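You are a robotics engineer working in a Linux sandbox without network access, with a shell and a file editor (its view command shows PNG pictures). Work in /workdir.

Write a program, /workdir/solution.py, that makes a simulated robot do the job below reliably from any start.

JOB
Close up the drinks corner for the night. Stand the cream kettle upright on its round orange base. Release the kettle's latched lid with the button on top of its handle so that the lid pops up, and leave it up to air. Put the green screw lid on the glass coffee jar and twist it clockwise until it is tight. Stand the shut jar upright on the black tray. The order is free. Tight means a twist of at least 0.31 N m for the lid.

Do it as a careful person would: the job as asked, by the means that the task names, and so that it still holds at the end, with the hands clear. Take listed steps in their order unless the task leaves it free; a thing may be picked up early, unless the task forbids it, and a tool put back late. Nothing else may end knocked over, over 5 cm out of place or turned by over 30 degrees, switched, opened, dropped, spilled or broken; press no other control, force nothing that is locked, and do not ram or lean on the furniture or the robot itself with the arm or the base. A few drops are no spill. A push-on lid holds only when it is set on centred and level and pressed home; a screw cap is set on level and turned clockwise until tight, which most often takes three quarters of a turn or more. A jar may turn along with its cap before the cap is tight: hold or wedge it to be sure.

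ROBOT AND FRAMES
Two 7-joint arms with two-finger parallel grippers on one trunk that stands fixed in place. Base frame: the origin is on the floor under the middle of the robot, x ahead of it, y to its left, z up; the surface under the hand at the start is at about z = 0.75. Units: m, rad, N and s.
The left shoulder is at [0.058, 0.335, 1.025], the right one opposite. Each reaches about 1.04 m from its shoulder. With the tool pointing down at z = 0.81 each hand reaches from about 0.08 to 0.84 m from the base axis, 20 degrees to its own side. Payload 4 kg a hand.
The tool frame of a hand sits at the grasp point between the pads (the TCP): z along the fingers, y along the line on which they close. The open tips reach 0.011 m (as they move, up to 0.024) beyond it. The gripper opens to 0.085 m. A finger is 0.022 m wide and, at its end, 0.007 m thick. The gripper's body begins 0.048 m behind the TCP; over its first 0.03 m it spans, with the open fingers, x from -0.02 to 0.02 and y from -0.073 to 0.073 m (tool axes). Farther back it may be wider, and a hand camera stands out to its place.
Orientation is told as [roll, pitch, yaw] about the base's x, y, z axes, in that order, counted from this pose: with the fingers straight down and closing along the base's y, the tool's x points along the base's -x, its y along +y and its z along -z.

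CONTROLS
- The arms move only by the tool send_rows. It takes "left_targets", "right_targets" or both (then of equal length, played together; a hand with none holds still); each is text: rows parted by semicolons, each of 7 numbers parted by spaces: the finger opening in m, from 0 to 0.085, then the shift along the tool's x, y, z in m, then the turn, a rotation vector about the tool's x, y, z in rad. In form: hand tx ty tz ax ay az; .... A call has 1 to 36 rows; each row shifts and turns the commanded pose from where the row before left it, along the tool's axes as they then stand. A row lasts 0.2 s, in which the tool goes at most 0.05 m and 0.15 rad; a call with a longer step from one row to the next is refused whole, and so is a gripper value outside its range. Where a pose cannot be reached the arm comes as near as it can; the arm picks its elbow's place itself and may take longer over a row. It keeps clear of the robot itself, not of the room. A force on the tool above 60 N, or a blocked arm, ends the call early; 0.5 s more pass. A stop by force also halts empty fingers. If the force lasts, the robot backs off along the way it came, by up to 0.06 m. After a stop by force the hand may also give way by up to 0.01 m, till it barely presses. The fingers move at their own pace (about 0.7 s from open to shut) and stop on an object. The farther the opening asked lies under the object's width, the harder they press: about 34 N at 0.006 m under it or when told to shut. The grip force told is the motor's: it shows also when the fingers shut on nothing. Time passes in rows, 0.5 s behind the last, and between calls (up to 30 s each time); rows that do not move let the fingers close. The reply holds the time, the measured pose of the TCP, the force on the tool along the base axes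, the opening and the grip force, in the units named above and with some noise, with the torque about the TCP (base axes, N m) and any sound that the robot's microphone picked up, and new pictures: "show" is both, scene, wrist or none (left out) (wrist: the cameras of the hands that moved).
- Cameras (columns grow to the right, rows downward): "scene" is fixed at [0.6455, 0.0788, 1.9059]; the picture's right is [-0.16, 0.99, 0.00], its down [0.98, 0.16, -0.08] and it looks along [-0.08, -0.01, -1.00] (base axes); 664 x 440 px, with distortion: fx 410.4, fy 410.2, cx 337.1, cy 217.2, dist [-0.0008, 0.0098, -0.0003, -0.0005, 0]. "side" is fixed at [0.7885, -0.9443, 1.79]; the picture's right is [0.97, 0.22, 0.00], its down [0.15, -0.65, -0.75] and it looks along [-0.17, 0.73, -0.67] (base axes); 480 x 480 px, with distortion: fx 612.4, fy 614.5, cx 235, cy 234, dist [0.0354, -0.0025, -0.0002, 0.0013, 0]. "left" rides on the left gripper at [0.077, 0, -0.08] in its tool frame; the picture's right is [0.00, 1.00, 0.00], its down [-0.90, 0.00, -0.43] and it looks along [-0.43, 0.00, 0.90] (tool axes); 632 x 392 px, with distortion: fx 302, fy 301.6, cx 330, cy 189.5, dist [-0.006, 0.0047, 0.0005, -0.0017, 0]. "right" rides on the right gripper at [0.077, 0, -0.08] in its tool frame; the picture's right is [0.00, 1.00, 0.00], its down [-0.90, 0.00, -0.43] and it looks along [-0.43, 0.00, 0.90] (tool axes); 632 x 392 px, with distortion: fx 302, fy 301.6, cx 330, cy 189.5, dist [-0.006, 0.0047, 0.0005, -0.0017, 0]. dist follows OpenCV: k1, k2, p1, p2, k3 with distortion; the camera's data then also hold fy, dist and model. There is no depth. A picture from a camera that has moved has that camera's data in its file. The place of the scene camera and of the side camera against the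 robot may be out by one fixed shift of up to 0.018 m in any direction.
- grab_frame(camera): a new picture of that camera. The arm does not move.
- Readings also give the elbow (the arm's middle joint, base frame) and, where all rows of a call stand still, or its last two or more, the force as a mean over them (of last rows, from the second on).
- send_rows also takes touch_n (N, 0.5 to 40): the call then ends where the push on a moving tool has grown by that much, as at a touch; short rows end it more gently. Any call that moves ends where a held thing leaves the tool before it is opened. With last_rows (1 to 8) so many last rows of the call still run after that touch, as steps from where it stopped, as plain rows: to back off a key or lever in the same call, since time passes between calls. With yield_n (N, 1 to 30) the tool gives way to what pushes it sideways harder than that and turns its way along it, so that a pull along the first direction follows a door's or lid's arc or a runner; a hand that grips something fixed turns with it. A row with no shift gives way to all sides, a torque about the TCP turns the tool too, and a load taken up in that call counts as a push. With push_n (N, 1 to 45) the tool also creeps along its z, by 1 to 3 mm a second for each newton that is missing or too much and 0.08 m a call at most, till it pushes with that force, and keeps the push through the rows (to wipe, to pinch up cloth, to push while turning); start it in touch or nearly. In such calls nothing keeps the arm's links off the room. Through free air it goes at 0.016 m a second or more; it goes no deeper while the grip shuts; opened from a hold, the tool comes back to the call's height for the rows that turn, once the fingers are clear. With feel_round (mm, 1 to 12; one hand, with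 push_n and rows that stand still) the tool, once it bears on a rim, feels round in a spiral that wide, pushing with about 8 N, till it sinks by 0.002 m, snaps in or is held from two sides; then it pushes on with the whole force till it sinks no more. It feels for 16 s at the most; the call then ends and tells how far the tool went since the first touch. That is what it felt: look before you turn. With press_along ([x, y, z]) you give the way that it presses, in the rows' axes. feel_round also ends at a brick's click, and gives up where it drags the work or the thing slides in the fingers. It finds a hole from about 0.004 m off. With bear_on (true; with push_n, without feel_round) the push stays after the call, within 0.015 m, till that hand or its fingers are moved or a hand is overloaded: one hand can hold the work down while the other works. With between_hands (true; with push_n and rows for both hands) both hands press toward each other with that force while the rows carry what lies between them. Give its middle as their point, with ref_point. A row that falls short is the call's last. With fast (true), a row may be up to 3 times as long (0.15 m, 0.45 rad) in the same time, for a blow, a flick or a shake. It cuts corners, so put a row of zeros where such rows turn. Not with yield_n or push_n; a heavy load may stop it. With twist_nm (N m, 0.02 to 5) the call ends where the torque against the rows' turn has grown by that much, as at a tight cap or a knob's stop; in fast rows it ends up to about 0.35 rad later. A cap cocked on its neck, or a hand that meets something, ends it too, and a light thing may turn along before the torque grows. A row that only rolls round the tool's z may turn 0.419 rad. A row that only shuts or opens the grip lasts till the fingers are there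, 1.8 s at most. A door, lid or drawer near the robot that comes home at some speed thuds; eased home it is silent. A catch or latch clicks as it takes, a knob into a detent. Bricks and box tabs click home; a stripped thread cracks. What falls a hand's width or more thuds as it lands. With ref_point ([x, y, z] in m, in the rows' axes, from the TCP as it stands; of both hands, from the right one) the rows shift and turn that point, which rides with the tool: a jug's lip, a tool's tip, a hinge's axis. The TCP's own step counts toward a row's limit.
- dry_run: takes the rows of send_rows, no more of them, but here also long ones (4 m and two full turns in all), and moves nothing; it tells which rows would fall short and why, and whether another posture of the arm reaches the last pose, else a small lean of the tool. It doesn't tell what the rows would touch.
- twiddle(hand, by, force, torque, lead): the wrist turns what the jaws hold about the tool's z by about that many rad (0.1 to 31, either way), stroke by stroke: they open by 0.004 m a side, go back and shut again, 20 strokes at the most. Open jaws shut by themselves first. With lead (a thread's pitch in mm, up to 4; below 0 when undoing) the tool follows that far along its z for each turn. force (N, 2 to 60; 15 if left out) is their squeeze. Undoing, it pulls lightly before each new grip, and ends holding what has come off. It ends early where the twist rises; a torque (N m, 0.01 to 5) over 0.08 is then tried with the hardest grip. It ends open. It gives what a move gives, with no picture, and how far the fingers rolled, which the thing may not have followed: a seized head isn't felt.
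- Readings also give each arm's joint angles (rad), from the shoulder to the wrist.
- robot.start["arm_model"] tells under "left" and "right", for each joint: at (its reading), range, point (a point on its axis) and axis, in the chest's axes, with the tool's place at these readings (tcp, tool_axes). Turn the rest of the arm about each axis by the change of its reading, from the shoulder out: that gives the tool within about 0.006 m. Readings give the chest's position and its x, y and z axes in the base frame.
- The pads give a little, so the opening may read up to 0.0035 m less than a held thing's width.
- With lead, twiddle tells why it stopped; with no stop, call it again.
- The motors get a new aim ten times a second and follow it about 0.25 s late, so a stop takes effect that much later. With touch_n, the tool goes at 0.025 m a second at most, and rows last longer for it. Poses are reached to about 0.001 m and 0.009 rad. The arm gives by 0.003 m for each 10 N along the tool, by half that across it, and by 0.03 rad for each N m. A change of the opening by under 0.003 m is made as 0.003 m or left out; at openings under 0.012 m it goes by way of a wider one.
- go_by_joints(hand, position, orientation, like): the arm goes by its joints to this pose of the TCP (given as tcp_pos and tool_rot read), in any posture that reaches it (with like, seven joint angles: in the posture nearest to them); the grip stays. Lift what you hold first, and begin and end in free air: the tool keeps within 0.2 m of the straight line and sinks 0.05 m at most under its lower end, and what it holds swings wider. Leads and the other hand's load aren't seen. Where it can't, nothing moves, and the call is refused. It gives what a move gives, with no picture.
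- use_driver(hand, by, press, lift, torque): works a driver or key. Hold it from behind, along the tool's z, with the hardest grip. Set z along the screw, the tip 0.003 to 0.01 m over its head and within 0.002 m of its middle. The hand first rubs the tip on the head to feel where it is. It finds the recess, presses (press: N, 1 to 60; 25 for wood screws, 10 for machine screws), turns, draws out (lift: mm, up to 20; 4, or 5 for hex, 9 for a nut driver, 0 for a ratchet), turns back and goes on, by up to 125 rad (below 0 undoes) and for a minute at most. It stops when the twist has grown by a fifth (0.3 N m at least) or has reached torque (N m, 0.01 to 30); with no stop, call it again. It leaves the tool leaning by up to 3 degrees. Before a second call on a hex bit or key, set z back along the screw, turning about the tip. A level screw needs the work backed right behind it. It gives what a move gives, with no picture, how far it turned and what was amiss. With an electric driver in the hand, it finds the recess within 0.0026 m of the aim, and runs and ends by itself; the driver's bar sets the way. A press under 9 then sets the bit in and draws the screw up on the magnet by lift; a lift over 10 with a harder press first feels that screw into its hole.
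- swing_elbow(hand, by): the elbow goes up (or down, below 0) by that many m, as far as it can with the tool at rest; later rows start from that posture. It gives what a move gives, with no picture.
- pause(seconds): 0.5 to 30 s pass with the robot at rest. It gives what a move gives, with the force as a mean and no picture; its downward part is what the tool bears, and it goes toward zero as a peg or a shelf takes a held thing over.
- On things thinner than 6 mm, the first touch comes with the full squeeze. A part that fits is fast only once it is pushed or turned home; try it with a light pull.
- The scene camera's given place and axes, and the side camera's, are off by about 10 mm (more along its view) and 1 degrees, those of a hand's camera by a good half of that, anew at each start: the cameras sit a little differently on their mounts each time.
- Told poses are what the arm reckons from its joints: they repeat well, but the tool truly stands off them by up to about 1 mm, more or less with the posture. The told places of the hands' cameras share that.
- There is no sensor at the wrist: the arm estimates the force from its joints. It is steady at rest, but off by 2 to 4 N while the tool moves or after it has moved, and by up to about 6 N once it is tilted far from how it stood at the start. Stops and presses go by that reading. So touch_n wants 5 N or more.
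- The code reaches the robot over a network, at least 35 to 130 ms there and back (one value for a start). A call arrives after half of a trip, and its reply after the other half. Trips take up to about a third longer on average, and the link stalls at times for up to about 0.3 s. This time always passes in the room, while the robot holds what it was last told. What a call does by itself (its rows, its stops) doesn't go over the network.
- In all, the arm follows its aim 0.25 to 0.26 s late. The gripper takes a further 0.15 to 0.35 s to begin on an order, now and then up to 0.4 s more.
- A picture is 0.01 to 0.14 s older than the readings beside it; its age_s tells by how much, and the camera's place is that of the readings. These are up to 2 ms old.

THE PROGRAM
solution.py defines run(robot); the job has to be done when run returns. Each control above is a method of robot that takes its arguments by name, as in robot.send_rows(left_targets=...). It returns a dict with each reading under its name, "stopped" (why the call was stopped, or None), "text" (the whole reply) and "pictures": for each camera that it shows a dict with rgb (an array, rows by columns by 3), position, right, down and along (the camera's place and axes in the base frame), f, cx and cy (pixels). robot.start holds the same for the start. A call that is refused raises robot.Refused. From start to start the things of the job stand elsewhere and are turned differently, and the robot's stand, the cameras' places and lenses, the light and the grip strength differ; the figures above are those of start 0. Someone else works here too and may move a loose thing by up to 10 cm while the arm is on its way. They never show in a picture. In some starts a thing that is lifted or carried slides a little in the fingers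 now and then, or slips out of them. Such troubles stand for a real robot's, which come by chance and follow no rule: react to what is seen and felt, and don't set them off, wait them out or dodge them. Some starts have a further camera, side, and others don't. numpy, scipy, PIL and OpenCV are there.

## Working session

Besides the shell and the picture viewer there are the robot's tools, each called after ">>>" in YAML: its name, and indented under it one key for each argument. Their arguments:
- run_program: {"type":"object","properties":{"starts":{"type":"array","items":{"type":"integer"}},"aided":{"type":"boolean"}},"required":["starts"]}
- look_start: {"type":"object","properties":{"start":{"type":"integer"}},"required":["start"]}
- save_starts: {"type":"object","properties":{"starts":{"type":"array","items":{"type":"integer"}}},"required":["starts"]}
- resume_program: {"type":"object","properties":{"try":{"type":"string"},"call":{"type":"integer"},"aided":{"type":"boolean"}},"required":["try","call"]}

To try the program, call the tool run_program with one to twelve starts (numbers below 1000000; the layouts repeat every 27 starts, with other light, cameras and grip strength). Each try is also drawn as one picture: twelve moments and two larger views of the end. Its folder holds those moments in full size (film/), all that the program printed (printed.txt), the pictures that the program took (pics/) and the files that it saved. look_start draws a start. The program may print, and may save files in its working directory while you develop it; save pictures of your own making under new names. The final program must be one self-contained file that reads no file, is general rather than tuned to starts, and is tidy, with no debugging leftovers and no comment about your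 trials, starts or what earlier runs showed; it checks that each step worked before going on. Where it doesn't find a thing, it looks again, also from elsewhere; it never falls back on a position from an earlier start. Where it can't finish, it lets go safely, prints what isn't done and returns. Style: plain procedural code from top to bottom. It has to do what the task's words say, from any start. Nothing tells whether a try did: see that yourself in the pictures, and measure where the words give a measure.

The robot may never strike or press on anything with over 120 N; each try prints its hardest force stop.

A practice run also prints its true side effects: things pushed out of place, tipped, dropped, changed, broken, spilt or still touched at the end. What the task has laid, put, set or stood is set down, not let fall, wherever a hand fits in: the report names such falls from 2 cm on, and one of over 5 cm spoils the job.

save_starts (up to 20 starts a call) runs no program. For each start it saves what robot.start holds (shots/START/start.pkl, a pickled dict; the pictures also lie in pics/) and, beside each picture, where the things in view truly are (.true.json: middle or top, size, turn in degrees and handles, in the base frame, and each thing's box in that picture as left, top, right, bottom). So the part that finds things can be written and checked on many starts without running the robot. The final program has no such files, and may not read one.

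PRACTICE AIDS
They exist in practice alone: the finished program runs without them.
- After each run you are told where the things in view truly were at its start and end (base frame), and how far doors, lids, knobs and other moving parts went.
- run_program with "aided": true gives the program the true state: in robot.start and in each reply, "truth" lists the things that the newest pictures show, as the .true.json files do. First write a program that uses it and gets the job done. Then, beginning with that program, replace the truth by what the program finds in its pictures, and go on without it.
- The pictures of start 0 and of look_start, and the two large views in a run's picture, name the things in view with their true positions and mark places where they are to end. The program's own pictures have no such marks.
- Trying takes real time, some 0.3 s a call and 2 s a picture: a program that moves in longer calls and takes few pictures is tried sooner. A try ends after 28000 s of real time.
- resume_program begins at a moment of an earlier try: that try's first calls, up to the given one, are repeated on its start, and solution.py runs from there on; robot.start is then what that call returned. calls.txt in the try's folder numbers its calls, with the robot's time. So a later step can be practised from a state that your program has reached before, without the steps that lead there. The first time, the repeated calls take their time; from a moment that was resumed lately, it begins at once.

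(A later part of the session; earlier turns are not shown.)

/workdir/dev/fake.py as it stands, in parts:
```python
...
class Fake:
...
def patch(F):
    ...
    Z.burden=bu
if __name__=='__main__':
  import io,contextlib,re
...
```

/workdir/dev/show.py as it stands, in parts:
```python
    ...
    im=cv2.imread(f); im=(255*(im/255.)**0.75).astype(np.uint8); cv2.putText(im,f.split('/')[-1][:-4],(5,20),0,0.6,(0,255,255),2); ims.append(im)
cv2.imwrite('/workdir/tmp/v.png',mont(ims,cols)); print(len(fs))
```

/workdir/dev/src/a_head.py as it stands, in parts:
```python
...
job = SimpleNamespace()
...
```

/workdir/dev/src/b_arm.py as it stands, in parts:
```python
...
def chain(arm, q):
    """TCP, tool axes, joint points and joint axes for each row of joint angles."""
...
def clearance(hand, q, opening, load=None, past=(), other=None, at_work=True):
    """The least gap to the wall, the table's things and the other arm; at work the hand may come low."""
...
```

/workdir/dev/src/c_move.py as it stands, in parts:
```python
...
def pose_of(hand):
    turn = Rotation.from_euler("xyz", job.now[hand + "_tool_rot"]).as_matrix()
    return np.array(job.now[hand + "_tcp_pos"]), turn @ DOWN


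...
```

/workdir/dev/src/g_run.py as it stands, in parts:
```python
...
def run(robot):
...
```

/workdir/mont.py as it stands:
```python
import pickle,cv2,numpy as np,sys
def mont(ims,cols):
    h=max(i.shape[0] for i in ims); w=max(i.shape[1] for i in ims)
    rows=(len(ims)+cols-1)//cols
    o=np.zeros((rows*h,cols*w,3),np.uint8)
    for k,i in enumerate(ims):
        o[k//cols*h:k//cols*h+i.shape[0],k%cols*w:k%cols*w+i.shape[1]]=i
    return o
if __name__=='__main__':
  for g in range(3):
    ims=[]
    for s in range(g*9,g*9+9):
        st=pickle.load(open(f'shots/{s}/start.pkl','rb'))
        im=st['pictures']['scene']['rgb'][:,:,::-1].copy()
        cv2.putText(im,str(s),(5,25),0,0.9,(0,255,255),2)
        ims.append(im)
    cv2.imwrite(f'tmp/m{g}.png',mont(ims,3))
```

>>> run_program:
  starts: [2,3,12]
  aided: true

```text
start 2: the program ran to its end; ended at 307 s after 152 calls; force stops 0; side effects: none; picture: runs/022_start2/film.png
truly, at the start (base frame, m): electric kettle middle [0.755, 0.231, 0.824], turned 158.0 degrees; kettle base top [0.967, 0.241, 0.766], turned 126.0 degrees; kettle lid middle [0.77, 0.225, 0.896], turned to 0.0 degrees (shut 0.0, open 80.0); coffee jar middle [0.521, 0.105, 0.804], turned 112.0 degrees; tea tray top [0.53, -0.129, 0.755], turned -93.0 degrees; desk light switch rocker middle [0.18, 0.534, 1.143], turned to 7.0 degrees (shut -7.0, open 7.0); leather tray middle [0.53, -0.129, 0.761], turned -93.0 degrees; lid middle [0.47, 0.25, 0.763], turned -90.0 degrees; kettle lid button middle [0.703, 0.252, 0.898], slid to -0.0 (shut 0.0, open 0.003)
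truly, at the end (base frame, m): electric kettle middle [0.933, 0.258, 0.84], turned 120.0 degrees; kettle base top [0.943, 0.243, 0.766], turned 125.0 degrees; kettle lid middle [0.917, 0.287, 0.973], turned to 80.0 degrees (shut 0.0, open 80.0); coffee jar middle [0.53, -0.129, 0.809], turned 112.0 degrees; tea tray top [0.53, -0.129, 0.755], turned -93.0 degrees; kettle lid button middle [0.905, 0.307, 0.914], slid to -0.0 (shut 0.0, open 0.003); kettle switch middle [0.902, 0.312, 0.781], turned to 0.0 degrees (shut 0.0, open 14.0); kettle base middle [0.943, 0.243, 0.764], turned 125.0 degrees; stoneware cup middle [0.819, 0.075, 0.785], turned 44.0 degrees; stoneware cup middle [0.927, 0.079, 0.785], turned -90.0 degrees; bottle cap middle [1.05, 0.473, 0.924], turned -52.0 degrees; earbud case lid middle [0.782, 0.446, 0.77], turned to -0.0 degrees (shut 0.0, open 100.0); kettle cord middle [1.025, 0.401, 0.813]; earbud case middle [0.782, 0.446, 0.757], turned -66.0 degrees; lipstick middle [0.825, 0.453, 0.755], turned -74.0 degrees; mobile phone middle [0.663, 0.379, 0.755], turned -84.0 degrees
truly, parts that move: kettle lid turns from 0 (shut) to 80 (open) degrees: 0 at the start, 0 to 80 on the way, 80 at the end; desk light switch rocker turns from -7 (shut) to 7 (open) degrees: 7 at the start, 7 to 7 on the way, 7 at the end; kettle lid button slides from 0 (shut) to 3 (open) mm: -0 at the start, -0 to 3 on the way, -0 at the end; kettle switch turns from 0 (shut) to 14 (open) degrees: -0 at the start, -0 to -0 on the way, 0 at the end; earbud case lid turns from 0 (shut) to 100 (open) degrees: -0 at the start, -0 to -0 on the way, -0 at the end
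[pick_lid 78s] [take_jar 109s] lid in hand [-0.3  0.4  7. ] 0
[set_lid_on 116s] [screw_tight 157s] lid screwed on with 0.95 N m
[jar_to_tray 193s] [pull_base 220s] kettle taken side -1 0.0323 17.7
kettle over base [-1.5 -0.7 20. ] 1 0.0333 19.9 120.0 [33.3]
  burden 11.7 1.13 z 0.8686;  burden 8.3 1.13 z 0.8623;  burden -0.6 0.95 z 0.8618;[seat_kettle 277s] True
[pop_lid 304s]

start 3: the program crashed; ended at 284 s after 142 calls; force stops 0; side effects: kettle is still touched; picture: runs/022_start3/film.png
truly, at the start (base frame, m): electric kettle middle [0.63, 0.089, 0.824], turned 0.0 degrees; kettle base top [0.873, 0.234, 0.766], turned -147.0 degrees; kettle lid middle [0.613, 0.089, 0.896], turned to 0.0 degrees (shut 0.0, open 80.0); coffee jar middle [0.358, 0.048, 0.804], turned 59.0 degrees; tea tray top [0.479, -0.198, 0.755], turned -8.0 degrees; leather tray middle [0.479, -0.198, 0.761], turned -8.0 degrees; lid middle [0.47, 0.2, 0.763], turned -90.0 degrees; kettle lid button middle [0.686, 0.089, 0.898], slid to -0.0 (shut 0.0, open 0.003); mobile phone middle [0.663, 0.329, 0.755], turned -84.0 degrees; kettle switch middle [0.692, 0.089, 0.765], turned to -0.0 degrees (shut 0.0, open 14.0)
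truly, at the end (base frame, m): electric kettle middle [0.873, 0.217, 0.84], turned -97.0 degrees; kettle base top [0.873, 0.234, 0.766], turned -147.0 degrees; kettle lid middle [0.875, 0.233, 0.913], turned to 0.0 degrees (shut 0.0, open 80.0); coffee jar middle [0.479, -0.198, 0.809], turned 60.0 degrees; tea tray top [0.479, -0.198, 0.755], turned -8.0 degrees; kettle lid button middle [0.866, 0.161, 0.914], slid to -0.0 (shut 0.0, open 0.003); kettle switch middle [0.866, 0.156, 0.781], turned to 0.0 degrees (shut 0.0, open 14.0); kettle base middle [0.873, 0.234, 0.764], turned -147.0 degrees; stoneware cup middle [0.819, 0.025, 0.785], turned 44.0 degrees; stoneware cup middle [0.927, 0.029, 0.785], turned -90.0 degrees; stoneware cup middle [0.818, -0.063, 0.785], turned 111.0 degrees; stoneware cup middle [0.918, -0.063, 0.785], turned -23.0 degrees; earbud case lid middle [0.782, 0.396, 0.77], turned to -0.0 degrees (shut 0.0, open 100.0); lipstick middle [0.825, 0.403, 0.755], turned -74.0 degrees; earbud case middle [0.782, 0.396, 0.757], turned -66.0 degrees; mobile phone middle [0.663, 0.329, 0.755], turned -84.0 degrees
truly, parts that move: kettle lid turns from 0 (shut) to 80 (open) degrees: 0 at the start, 0 to 0 on the way, 0 at the end; kettle lid button slides from 0 (shut) to 3 (open) mm: -0 at the start, -0 to -0 on the way, -0 at the end; kettle switch turns from 0 (shut) to 14 (open) degrees: -0 at the start, -0 to -0 on the way, 0 at the end; earbud case lid turns from 0 (shut) to 100 (open) degrees: -0 at the start, -0 to -0 on the way, -0 at the end; top desk drawer slides from 0 (shut) to 360 (open) mm: 0 at the start, 0 to 0 on the way, 0 at the end
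[pick_lid 76s] [take_jar 115s] lid in hand [ 0.6 -0.1  2. ] 0
[set_lid_on 122s] [screw_tight 160s] lid screwed on with 0.68 N m
[jar_to_tray 195s] [turn_kettle 226s] kettle taken side 1 0.0328 19.4
kettle over base [ 2.1  0.9 28. ] 0 0.0328 19.4 -97.0 [31.9]
  burden 9.6 1.40 z 0.8690;  burden 10.1 1.41 z 0.8599;  burden 5.3 1.38 z 0.8549;Traceback (most recent call last):
  File "<frozen runpy>", line 203, in _run_module_as_main
  File "<frozen runpy>", line 88, in _run_code
  File "solution.py", line 820, in run
    kettle_to_base()
    ~~~~~~~~~~~~~~^^
  File "solution.py", line 767, in kettle_to_base
    seat_kettle(kettle_in_hand(poses[-1], goal))
    ~~~~~~~~~~~^^^^^^^^^^^^^^^^^^^^^^^^^^^^^^^^^
  File "solution.py", line 872, in g
    r=f(*a,**k); print('[%s %.0fs]'%(f.__name__,job.now['clock']),end=' '); return r
  File "solution.py", line 742, in seat_kettle
    raise Setback("the kettle did not sink onto its base")
<run_path>.Setback: the kettle did not sink onto its base

start 12: the program crashed; ended at 168 s after 79 calls; force stops 0; side effects: coffee jar is still touched; picture: runs/022_start12/film.png
truly, at the start (base frame, m): electric kettle middle [0.723, 0.115, 0.824], turned -86.0 degrees; kettle base top [0.923, 0.268, 0.766], turned 1.0 degrees; kettle lid middle [0.722, 0.132, 0.896], turned to 0.0 degrees (shut 0.0, open 80.0); coffee jar middle [0.682, 0.266, 0.804], turned -83.0 degrees; tea tray top [0.438, -0.13, 0.755], turned -92.0 degrees; desk light switch rocker middle [0.23, 0.534, 1.143], turned to 7.0 degrees (shut -7.0, open 7.0); leather tray middle [0.438, -0.13, 0.761], turned -92.0 degrees; lid middle [0.52, 0.25, 0.763], turned -90.0 degrees
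truly, at the end (base frame, m): electric kettle middle [0.723, 0.115, 0.824], turned -86.0 degrees; kettle base top [0.923, 0.268, 0.766], turned 1.0 degrees; kettle lid middle [0.722, 0.132, 0.896], turned to 0.0 degrees (shut 0.0, open 80.0); coffee jar middle [0.52, 0.08, 0.838], turned -51.0 degrees; tea tray top [0.438, -0.13, 0.755], turned -92.0 degrees; lid middle [0.521, 0.08, 0.882], turned 58.0 degrees; kettle lid button middle [0.727, 0.06, 0.898], slid to -0.0 (shut 0.0, open 0.003); kettle switch middle [0.728, 0.054, 0.765], turned to -0.0 degrees (shut 0.0, open 14.0); leather tray middle [0.438, -0.13, 0.761], turned -92.0 degrees; top desk drawer middle [0.559, -0.12, 0.613], slid to 0.0 (shut 0.0, open 0.36); stoneware cup middle [0.869, 0.075, 0.785], turned 44.0 degrees; stoneware cup middle [0.868, -0.013, 0.785], turned 111.0 degrees; mobile phone middle [0.713, 0.379, 0.755], turned -84.0 degrees
truly, parts that move: kettle lid turns from 0 (shut) to 80 (open) degrees: 0 at the start, 0 to 0 on the way, 0 at the end; desk light switch rocker turns from -7 (shut) to 7 (open) degrees: 7 at the start, 7 to 7 on the way, 7 at the end; kettle lid button slides from 0 (shut) to 3 (open) mm: -0 at the start, -0 to -0 on the way, -0 at the end; kettle switch turns from 0 (shut) to 14 (open) degrees: -0 at the start, -0 to -0 on the way, -0 at the end; earbud case lid turns from 0 (shut) to 100 (open) degrees: -0 at the start, -0 to -0 on the way, -0 at the end; top desk drawer slides from 0 (shut) to 360 (open) mm: 0 at the start, 0 to 0 on the way, 0 at the end
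[pick_lid 77s] [take_jar 103s] lid in hand [ 0.2 -0.  -4.8] 0
[set_lid_on 110s] [screw_tight 149s] lid screwed on with 0.54 N m
Traceback (most recent call last):
  File "solution.py", line 819, in run
    jar_to_tray()
    ~~~~~~~~~~~^^
  File "solution.py", line 872, in g
    r=f(*a,**k); print('[%s %.0fs]'%(f.__name__,job.now['clock']),end=' '); return r
  File "solution.py", line 565, in jar_to_tray
    carry("right", poses[:-2], poses[-2:], check_jar, **conditions)
    ~~~~~^^^^^^^^^^^^^^^^^^^^^^^^^^^^^^^^^^^^^^^^^^^^^^^^^^^^^^^^^^
  File "solution.py", line 341, in carry
    by_joints(hand, q, pose)
    ~~~~~~~~~^^^^^^^^^^^^^^^
  File "solution.py", line 284, in by_joints
    job.now = job.robot.go_by_joints(hand=hand, position=pose[0].tolist(), orientation=angles.tolist(), like=q.tolist())
              ~~~~~~~~~~~~~~~~~~~~~~^^^^^^^^^^^^^^^^^^^^^^^^^^^^^^^^^^^^^^^^^^^^^^^^^^^^^^^^^^^^^^^^^^^^^^^^^^^^^^^^^^^^
Refused: it found no way there; nothing moved
```

```bash
cd /workdir && cat > dev/lg.py <<'E'
import pickle,numpy as np,cv2,sys
from scipy.spatial.transform import Rotation
DOWN=np.diag([-1.,1,-1])
def load(run):
    L=pickle.load(open(f'/workdir/runs/{run}/log.pkl','rb'))
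    for e in L:
        e['pic']['rgb']=cv2.imdecode(e['pic']['rgb'],cv2.IMREAD_COLOR); e['T']={t['name']:t for t in e['truth']}
        e['pose']={h:(np.array(e['now'][h+'_tcp_pos']),Rotation.from_euler('xyz',e['now'][h+'_tool_rot']).as_matrix()@DOWN) for h in ('left','right')}
    return L
def sheet(ims,cols=3,scale=0.75,out='/workdir/tmp/v.png',labels=None):
    ims=[cv2.resize(i,None,fx=scale,fy=scale,interpolation=cv2.INTER_AREA if scale<1 else cv2.INTER_CUBIC) for i in ims]
    H=max(i.shape[0] for i in ims); W=max(i.shape[1] for i in ims); rows=-(-len(ims)//cols); S=np.zeros((rows*H,cols*W,3),np.uint8)
    for k,i in enumerate(ims):
        if i.ndim==2: i=np.dstack([i]*3)
        i=np.ascontiguousarray(i)
        if labels: cv2.putText(i,str(labels[k]),(3,13),0,0.45,(255,0,255),1)
        S[k//cols*H:k//cols*H+i.shape[0],k%cols*W:k%cols*W+i.shape[1]]=i
    cv2.imwrite(out,S[...,::-1])
if __name__=='__main__':
    L=load(sys.argv[1]); sel=[(i,e) for i,e in enumerate(L) if len(sys.argv)<3 or any(t in e['tag'] for t in sys.argv[2].split(','))]
    sheet([e['pic']['rgb'] for i,e in sel],4 if len(sel)>9 else 3,0.6 if len(sel)>9 else 0.8,labels=[f"{i} {e['tag']}" for i,e in sel])
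E
python - <<'E'
import sys; sys.path.insert(0,'/workdir/dev')
from lg import *
np.set_printoptions(precision=1,suppress=True,linewidth=200)
for r in ('022_start2','022_start3','022_start12'):
    print(r)
    for i,e in enumerate(load(r)):
        p,R=e['pose']['left']
        if 'lid' in e['T'] and e['now']['left_grip_width']<0.06 and i<16: t=e['T']['lid']; print(' ',i,e['tag'],R.T@(np.array(t['centre'])-p)*1000,t.get('tilt'),e['now']['left_grip_width'],e['now']['left_grasp_force'])
        if 'kettle' in e['tag'] and e['now']['left_grip_width']<0.04: t=e['T']['kettle lid button']; print(' ',i,e['tag'],R.T@(np.array(t['centre'])-p)*1000,(np.array(t['centre'])-p)*1000,e['T']['electric kettle'].get('tilt'),e['now']['left_grip_width'],e['now']['left_grasp_force'])
E
python dev/lg.py 022_start2; tail -n 12 runs/022_start12/calls.txt | cut -c1-250
```

```text
022_start2
  9 locate jar [ 0.1 -0.2 26.8] 11 0.0528 35.4
  10 locate jar [-0.2 -0.1 19.3] 11 0.0525 36.2
  11 confirm jar [-0.2 -0.1 19.5] 11 0.0525 35.8
  12 lid in hand [-0.3  0.4 20. ] 0 0.0525 35.6
  20 kettle closed [ 33.2  50.9 -15.7] [23.4 -2.3 58.2] 0 0.0323 17.7
  21 kettle over [ 27.1  48.5 -13.5] [ 17.4 -17.   51.7] 1 0.0333 19.9
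  23 confirm kettle [-39.9   0.8 104.2] [  39.8   21.7 -102. ] 0 0.0 29.8
  24 locate kettle [-27.5 -61.2 154. ] [  81.    57.6 -135.4] 0 0.0 30.1
022_start3
  9 locate jar [ 0.2  0.3 15. ] 11 0.0528 34.7
  10 locate jar [ 0.7  0.  15.2] 11 0.0528 34.8
  11 confirm jar [ 0.5  0.  15.3] 11 0.0528 35.0
  12 lid in hand [ 0.6 -0.  15. ] 0 0.0528 34.7
  20 kettle closed [ 33.5 -51.8 -14.7] [-12.6  20.9  58.5] 0 0.0328 19.4
  21 kettle over [ 33.3 -52.1 -14.4] [11.  21.5 58.7] 0 0.0328 19.4
022_start12
  9 locate jar [ 0.8  0.8 14.3] 11 0.0524 31.5
  10 locate jar [ 0.5  0.3 14.4] 11 0.0524 31.2
  11 confirm jar [ 0.7  0.9 14.3] 11 0.0524 31.7
  12 lid in hand [ 0.2 -0.   8.2] 0 0.0524 30.9
67 151.0 s send_rows
68 152.9 s send_rows
69 153.7 s send_rows
70 156.5 s go_by_joints
71 156.5 s grab_frame
72 158.5 s send_rows
73 159.7 s go_by_joints
74 160.8 s go_by_joints
75 162.5 s go_by_joints
76 164.2 s go_by_joints
77 165.9 s go_by_joints
78 167.5 s go_by_joints
```

View /workdir/tmp/v.png

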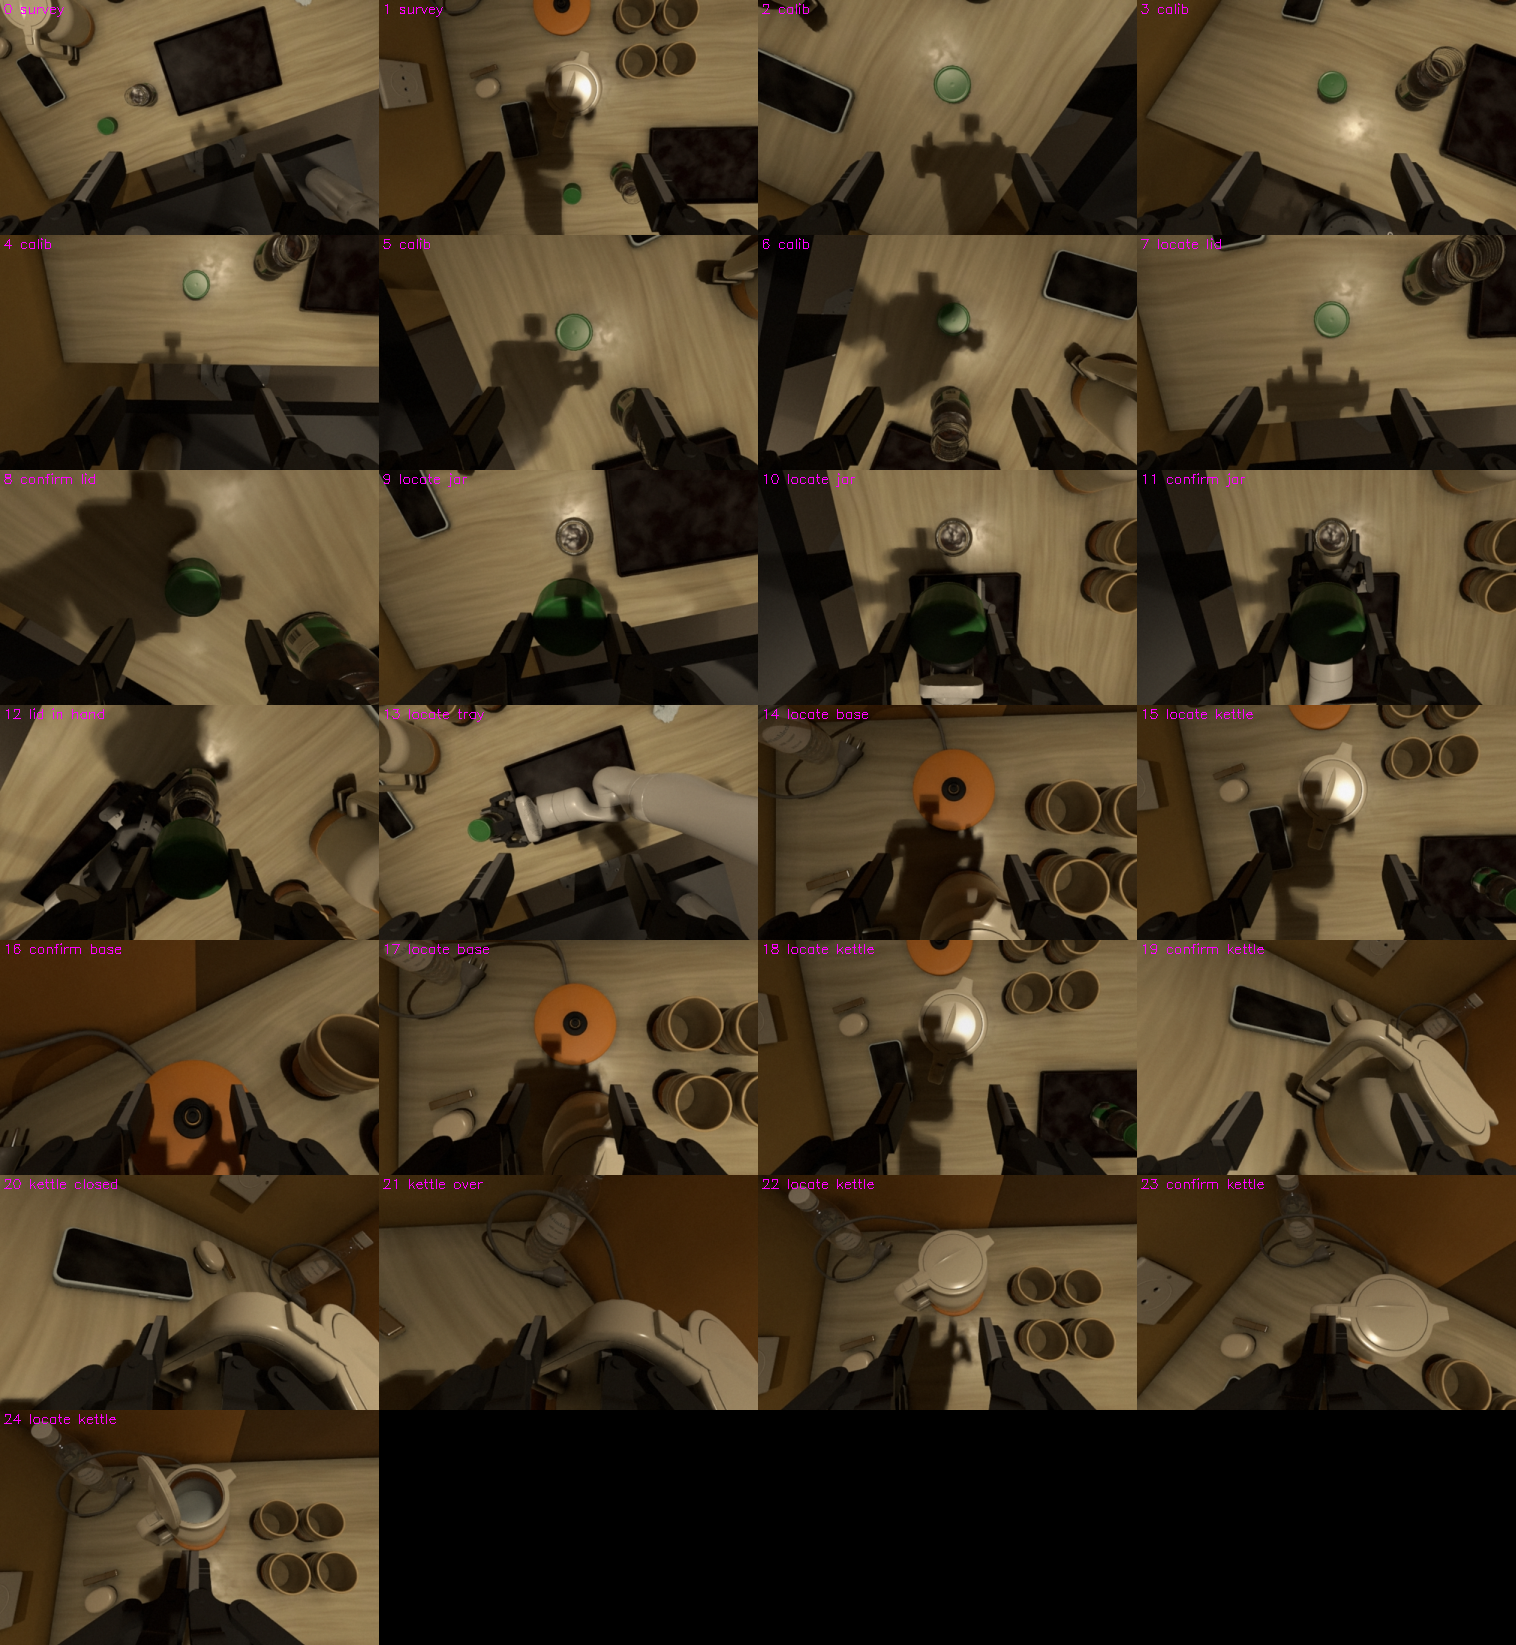

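```bash
cd /workdir && cat > tmp/dbg6.py <<'E'
import sys; sys.path.insert(0,'/workdir/dev'); sys.path.insert(0,'/workdir')
import fake, numpy as np
Z=fake.Z
np.set_printoptions(precision=2,suppress=True,linewidth=200)
bj=Z.by_joints
def by(h,q,pose=None):
    bj(h,q,pose)
    if Z.job.holds['right']=='jar' and h=='right':
        c=Z.chain(Z.job.arms[h],q); print(q,c[0][0],'elbow',c[2][0,3],'wrist',c[2][0,5],Z.clearance(h,q,0.064,past=['jar']))
Z.by_joints=by
F=fake.Fake(12); fake.patch(F); Z.run(F)
E
python tmp/dbg6.py | cut -c1-200; python mont.py 2>/dev/null | head -1; ls runs/022_start12/film
```

```text
[pick_lid 63s] [take_jar 83s] [set_lid_on 88s] [screw_tight 112s] lid screwed on with 0.53 N m
[ 1.03  1.24 -0.14  1.2  -1.17 -1.01  0.74] [0.63 0.26 0.84] elbow [0.27 0.01 1.16] wrist [0.34 0.2  0.93] [0.04]
[ 1.09  1.19 -0.14  1.33 -1.18 -1.08  0.65] [0.58 0.25 0.84] elbow [0.25 0.01 1.18] wrist [0.29 0.2  0.93] [0.05]
[ 1.1   1.09  0.    1.66 -0.92 -1.01  0.32] [0.56 0.21 0.84] elbow [0.23 0.   1.22] wrist [0.28 0.11 0.93] [0.04]
[ 1.12  1.04  0.15  1.91 -0.59 -1.05 -0.  ] [0.55 0.16 0.84] elbow [ 0.22 -0.    1.24] wrist [0.28 0.03 0.93] [0.05]
[ 1.1   1.05  0.29  2.12 -0.25 -1.2  -0.26] [0.53 0.12 0.84] elbow [ 0.23 -0.01  1.23] wrist [ 0.29 -0.05  0.93] [0.04]
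[ 1.12  1.13  0.56  2.27  0.05 -1.45 -0.51] [0.52 0.08 0.84] elbow [0.23 0.01 1.2 ] wrist [ 0.3  -0.13  0.93] [0.06]
[ 0.99  1.19  0.67  2.35  0.34 -1.74 -0.51] [0.5  0.03 0.84] elbow [ 0.28 -0.01  1.18] wrist [ 0.32 -0.2   0.93] [0.02]
[ 0.34  1.06  0.14  2.35  0.78 -1.55  0.1 ] [ 0.48 -0.01  0.84] elbow [ 0.41 -0.21  1.23] wrist [ 0.34 -0.26  0.93] [0.]
[ 0.01  1.04  0.    2.3   1.13 -1.36  0.19] [ 0.47 -0.05  0.84] elbow [ 0.42 -0.33  1.24] wrist [ 0.36 -0.33  0.93] [0.07]
[-0.05  1.03  0.15  2.22  1.45 -1.41  0.09] [ 0.45 -0.09  0.84] elbow [ 0.42 -0.35  1.24] wrist [ 0.39 -0.38  0.93] [0.07]
[-0.06  1.05  0.29  2.1   1.69 -1.53  0.02] [ 0.44 -0.14  0.84] elbow [ 0.42 -0.36  1.23] wrist [ 0.41 -0.43  0.93] [0.07]
[jar_to_tray 151s] kettle taken side 1 0.03116 20
tq [34.1] phi -94 pulled 0.000 [seat_kettle 186s] False
[pop_lid 204s] 
00_0s.png
01_14s.png
02_25s.png
03_47s.png
04_62s.png
05_74s.png
06_89s.png
07_100s.png
08_115s.png
09_139s.png
10_156s.png
11_168s.png
```

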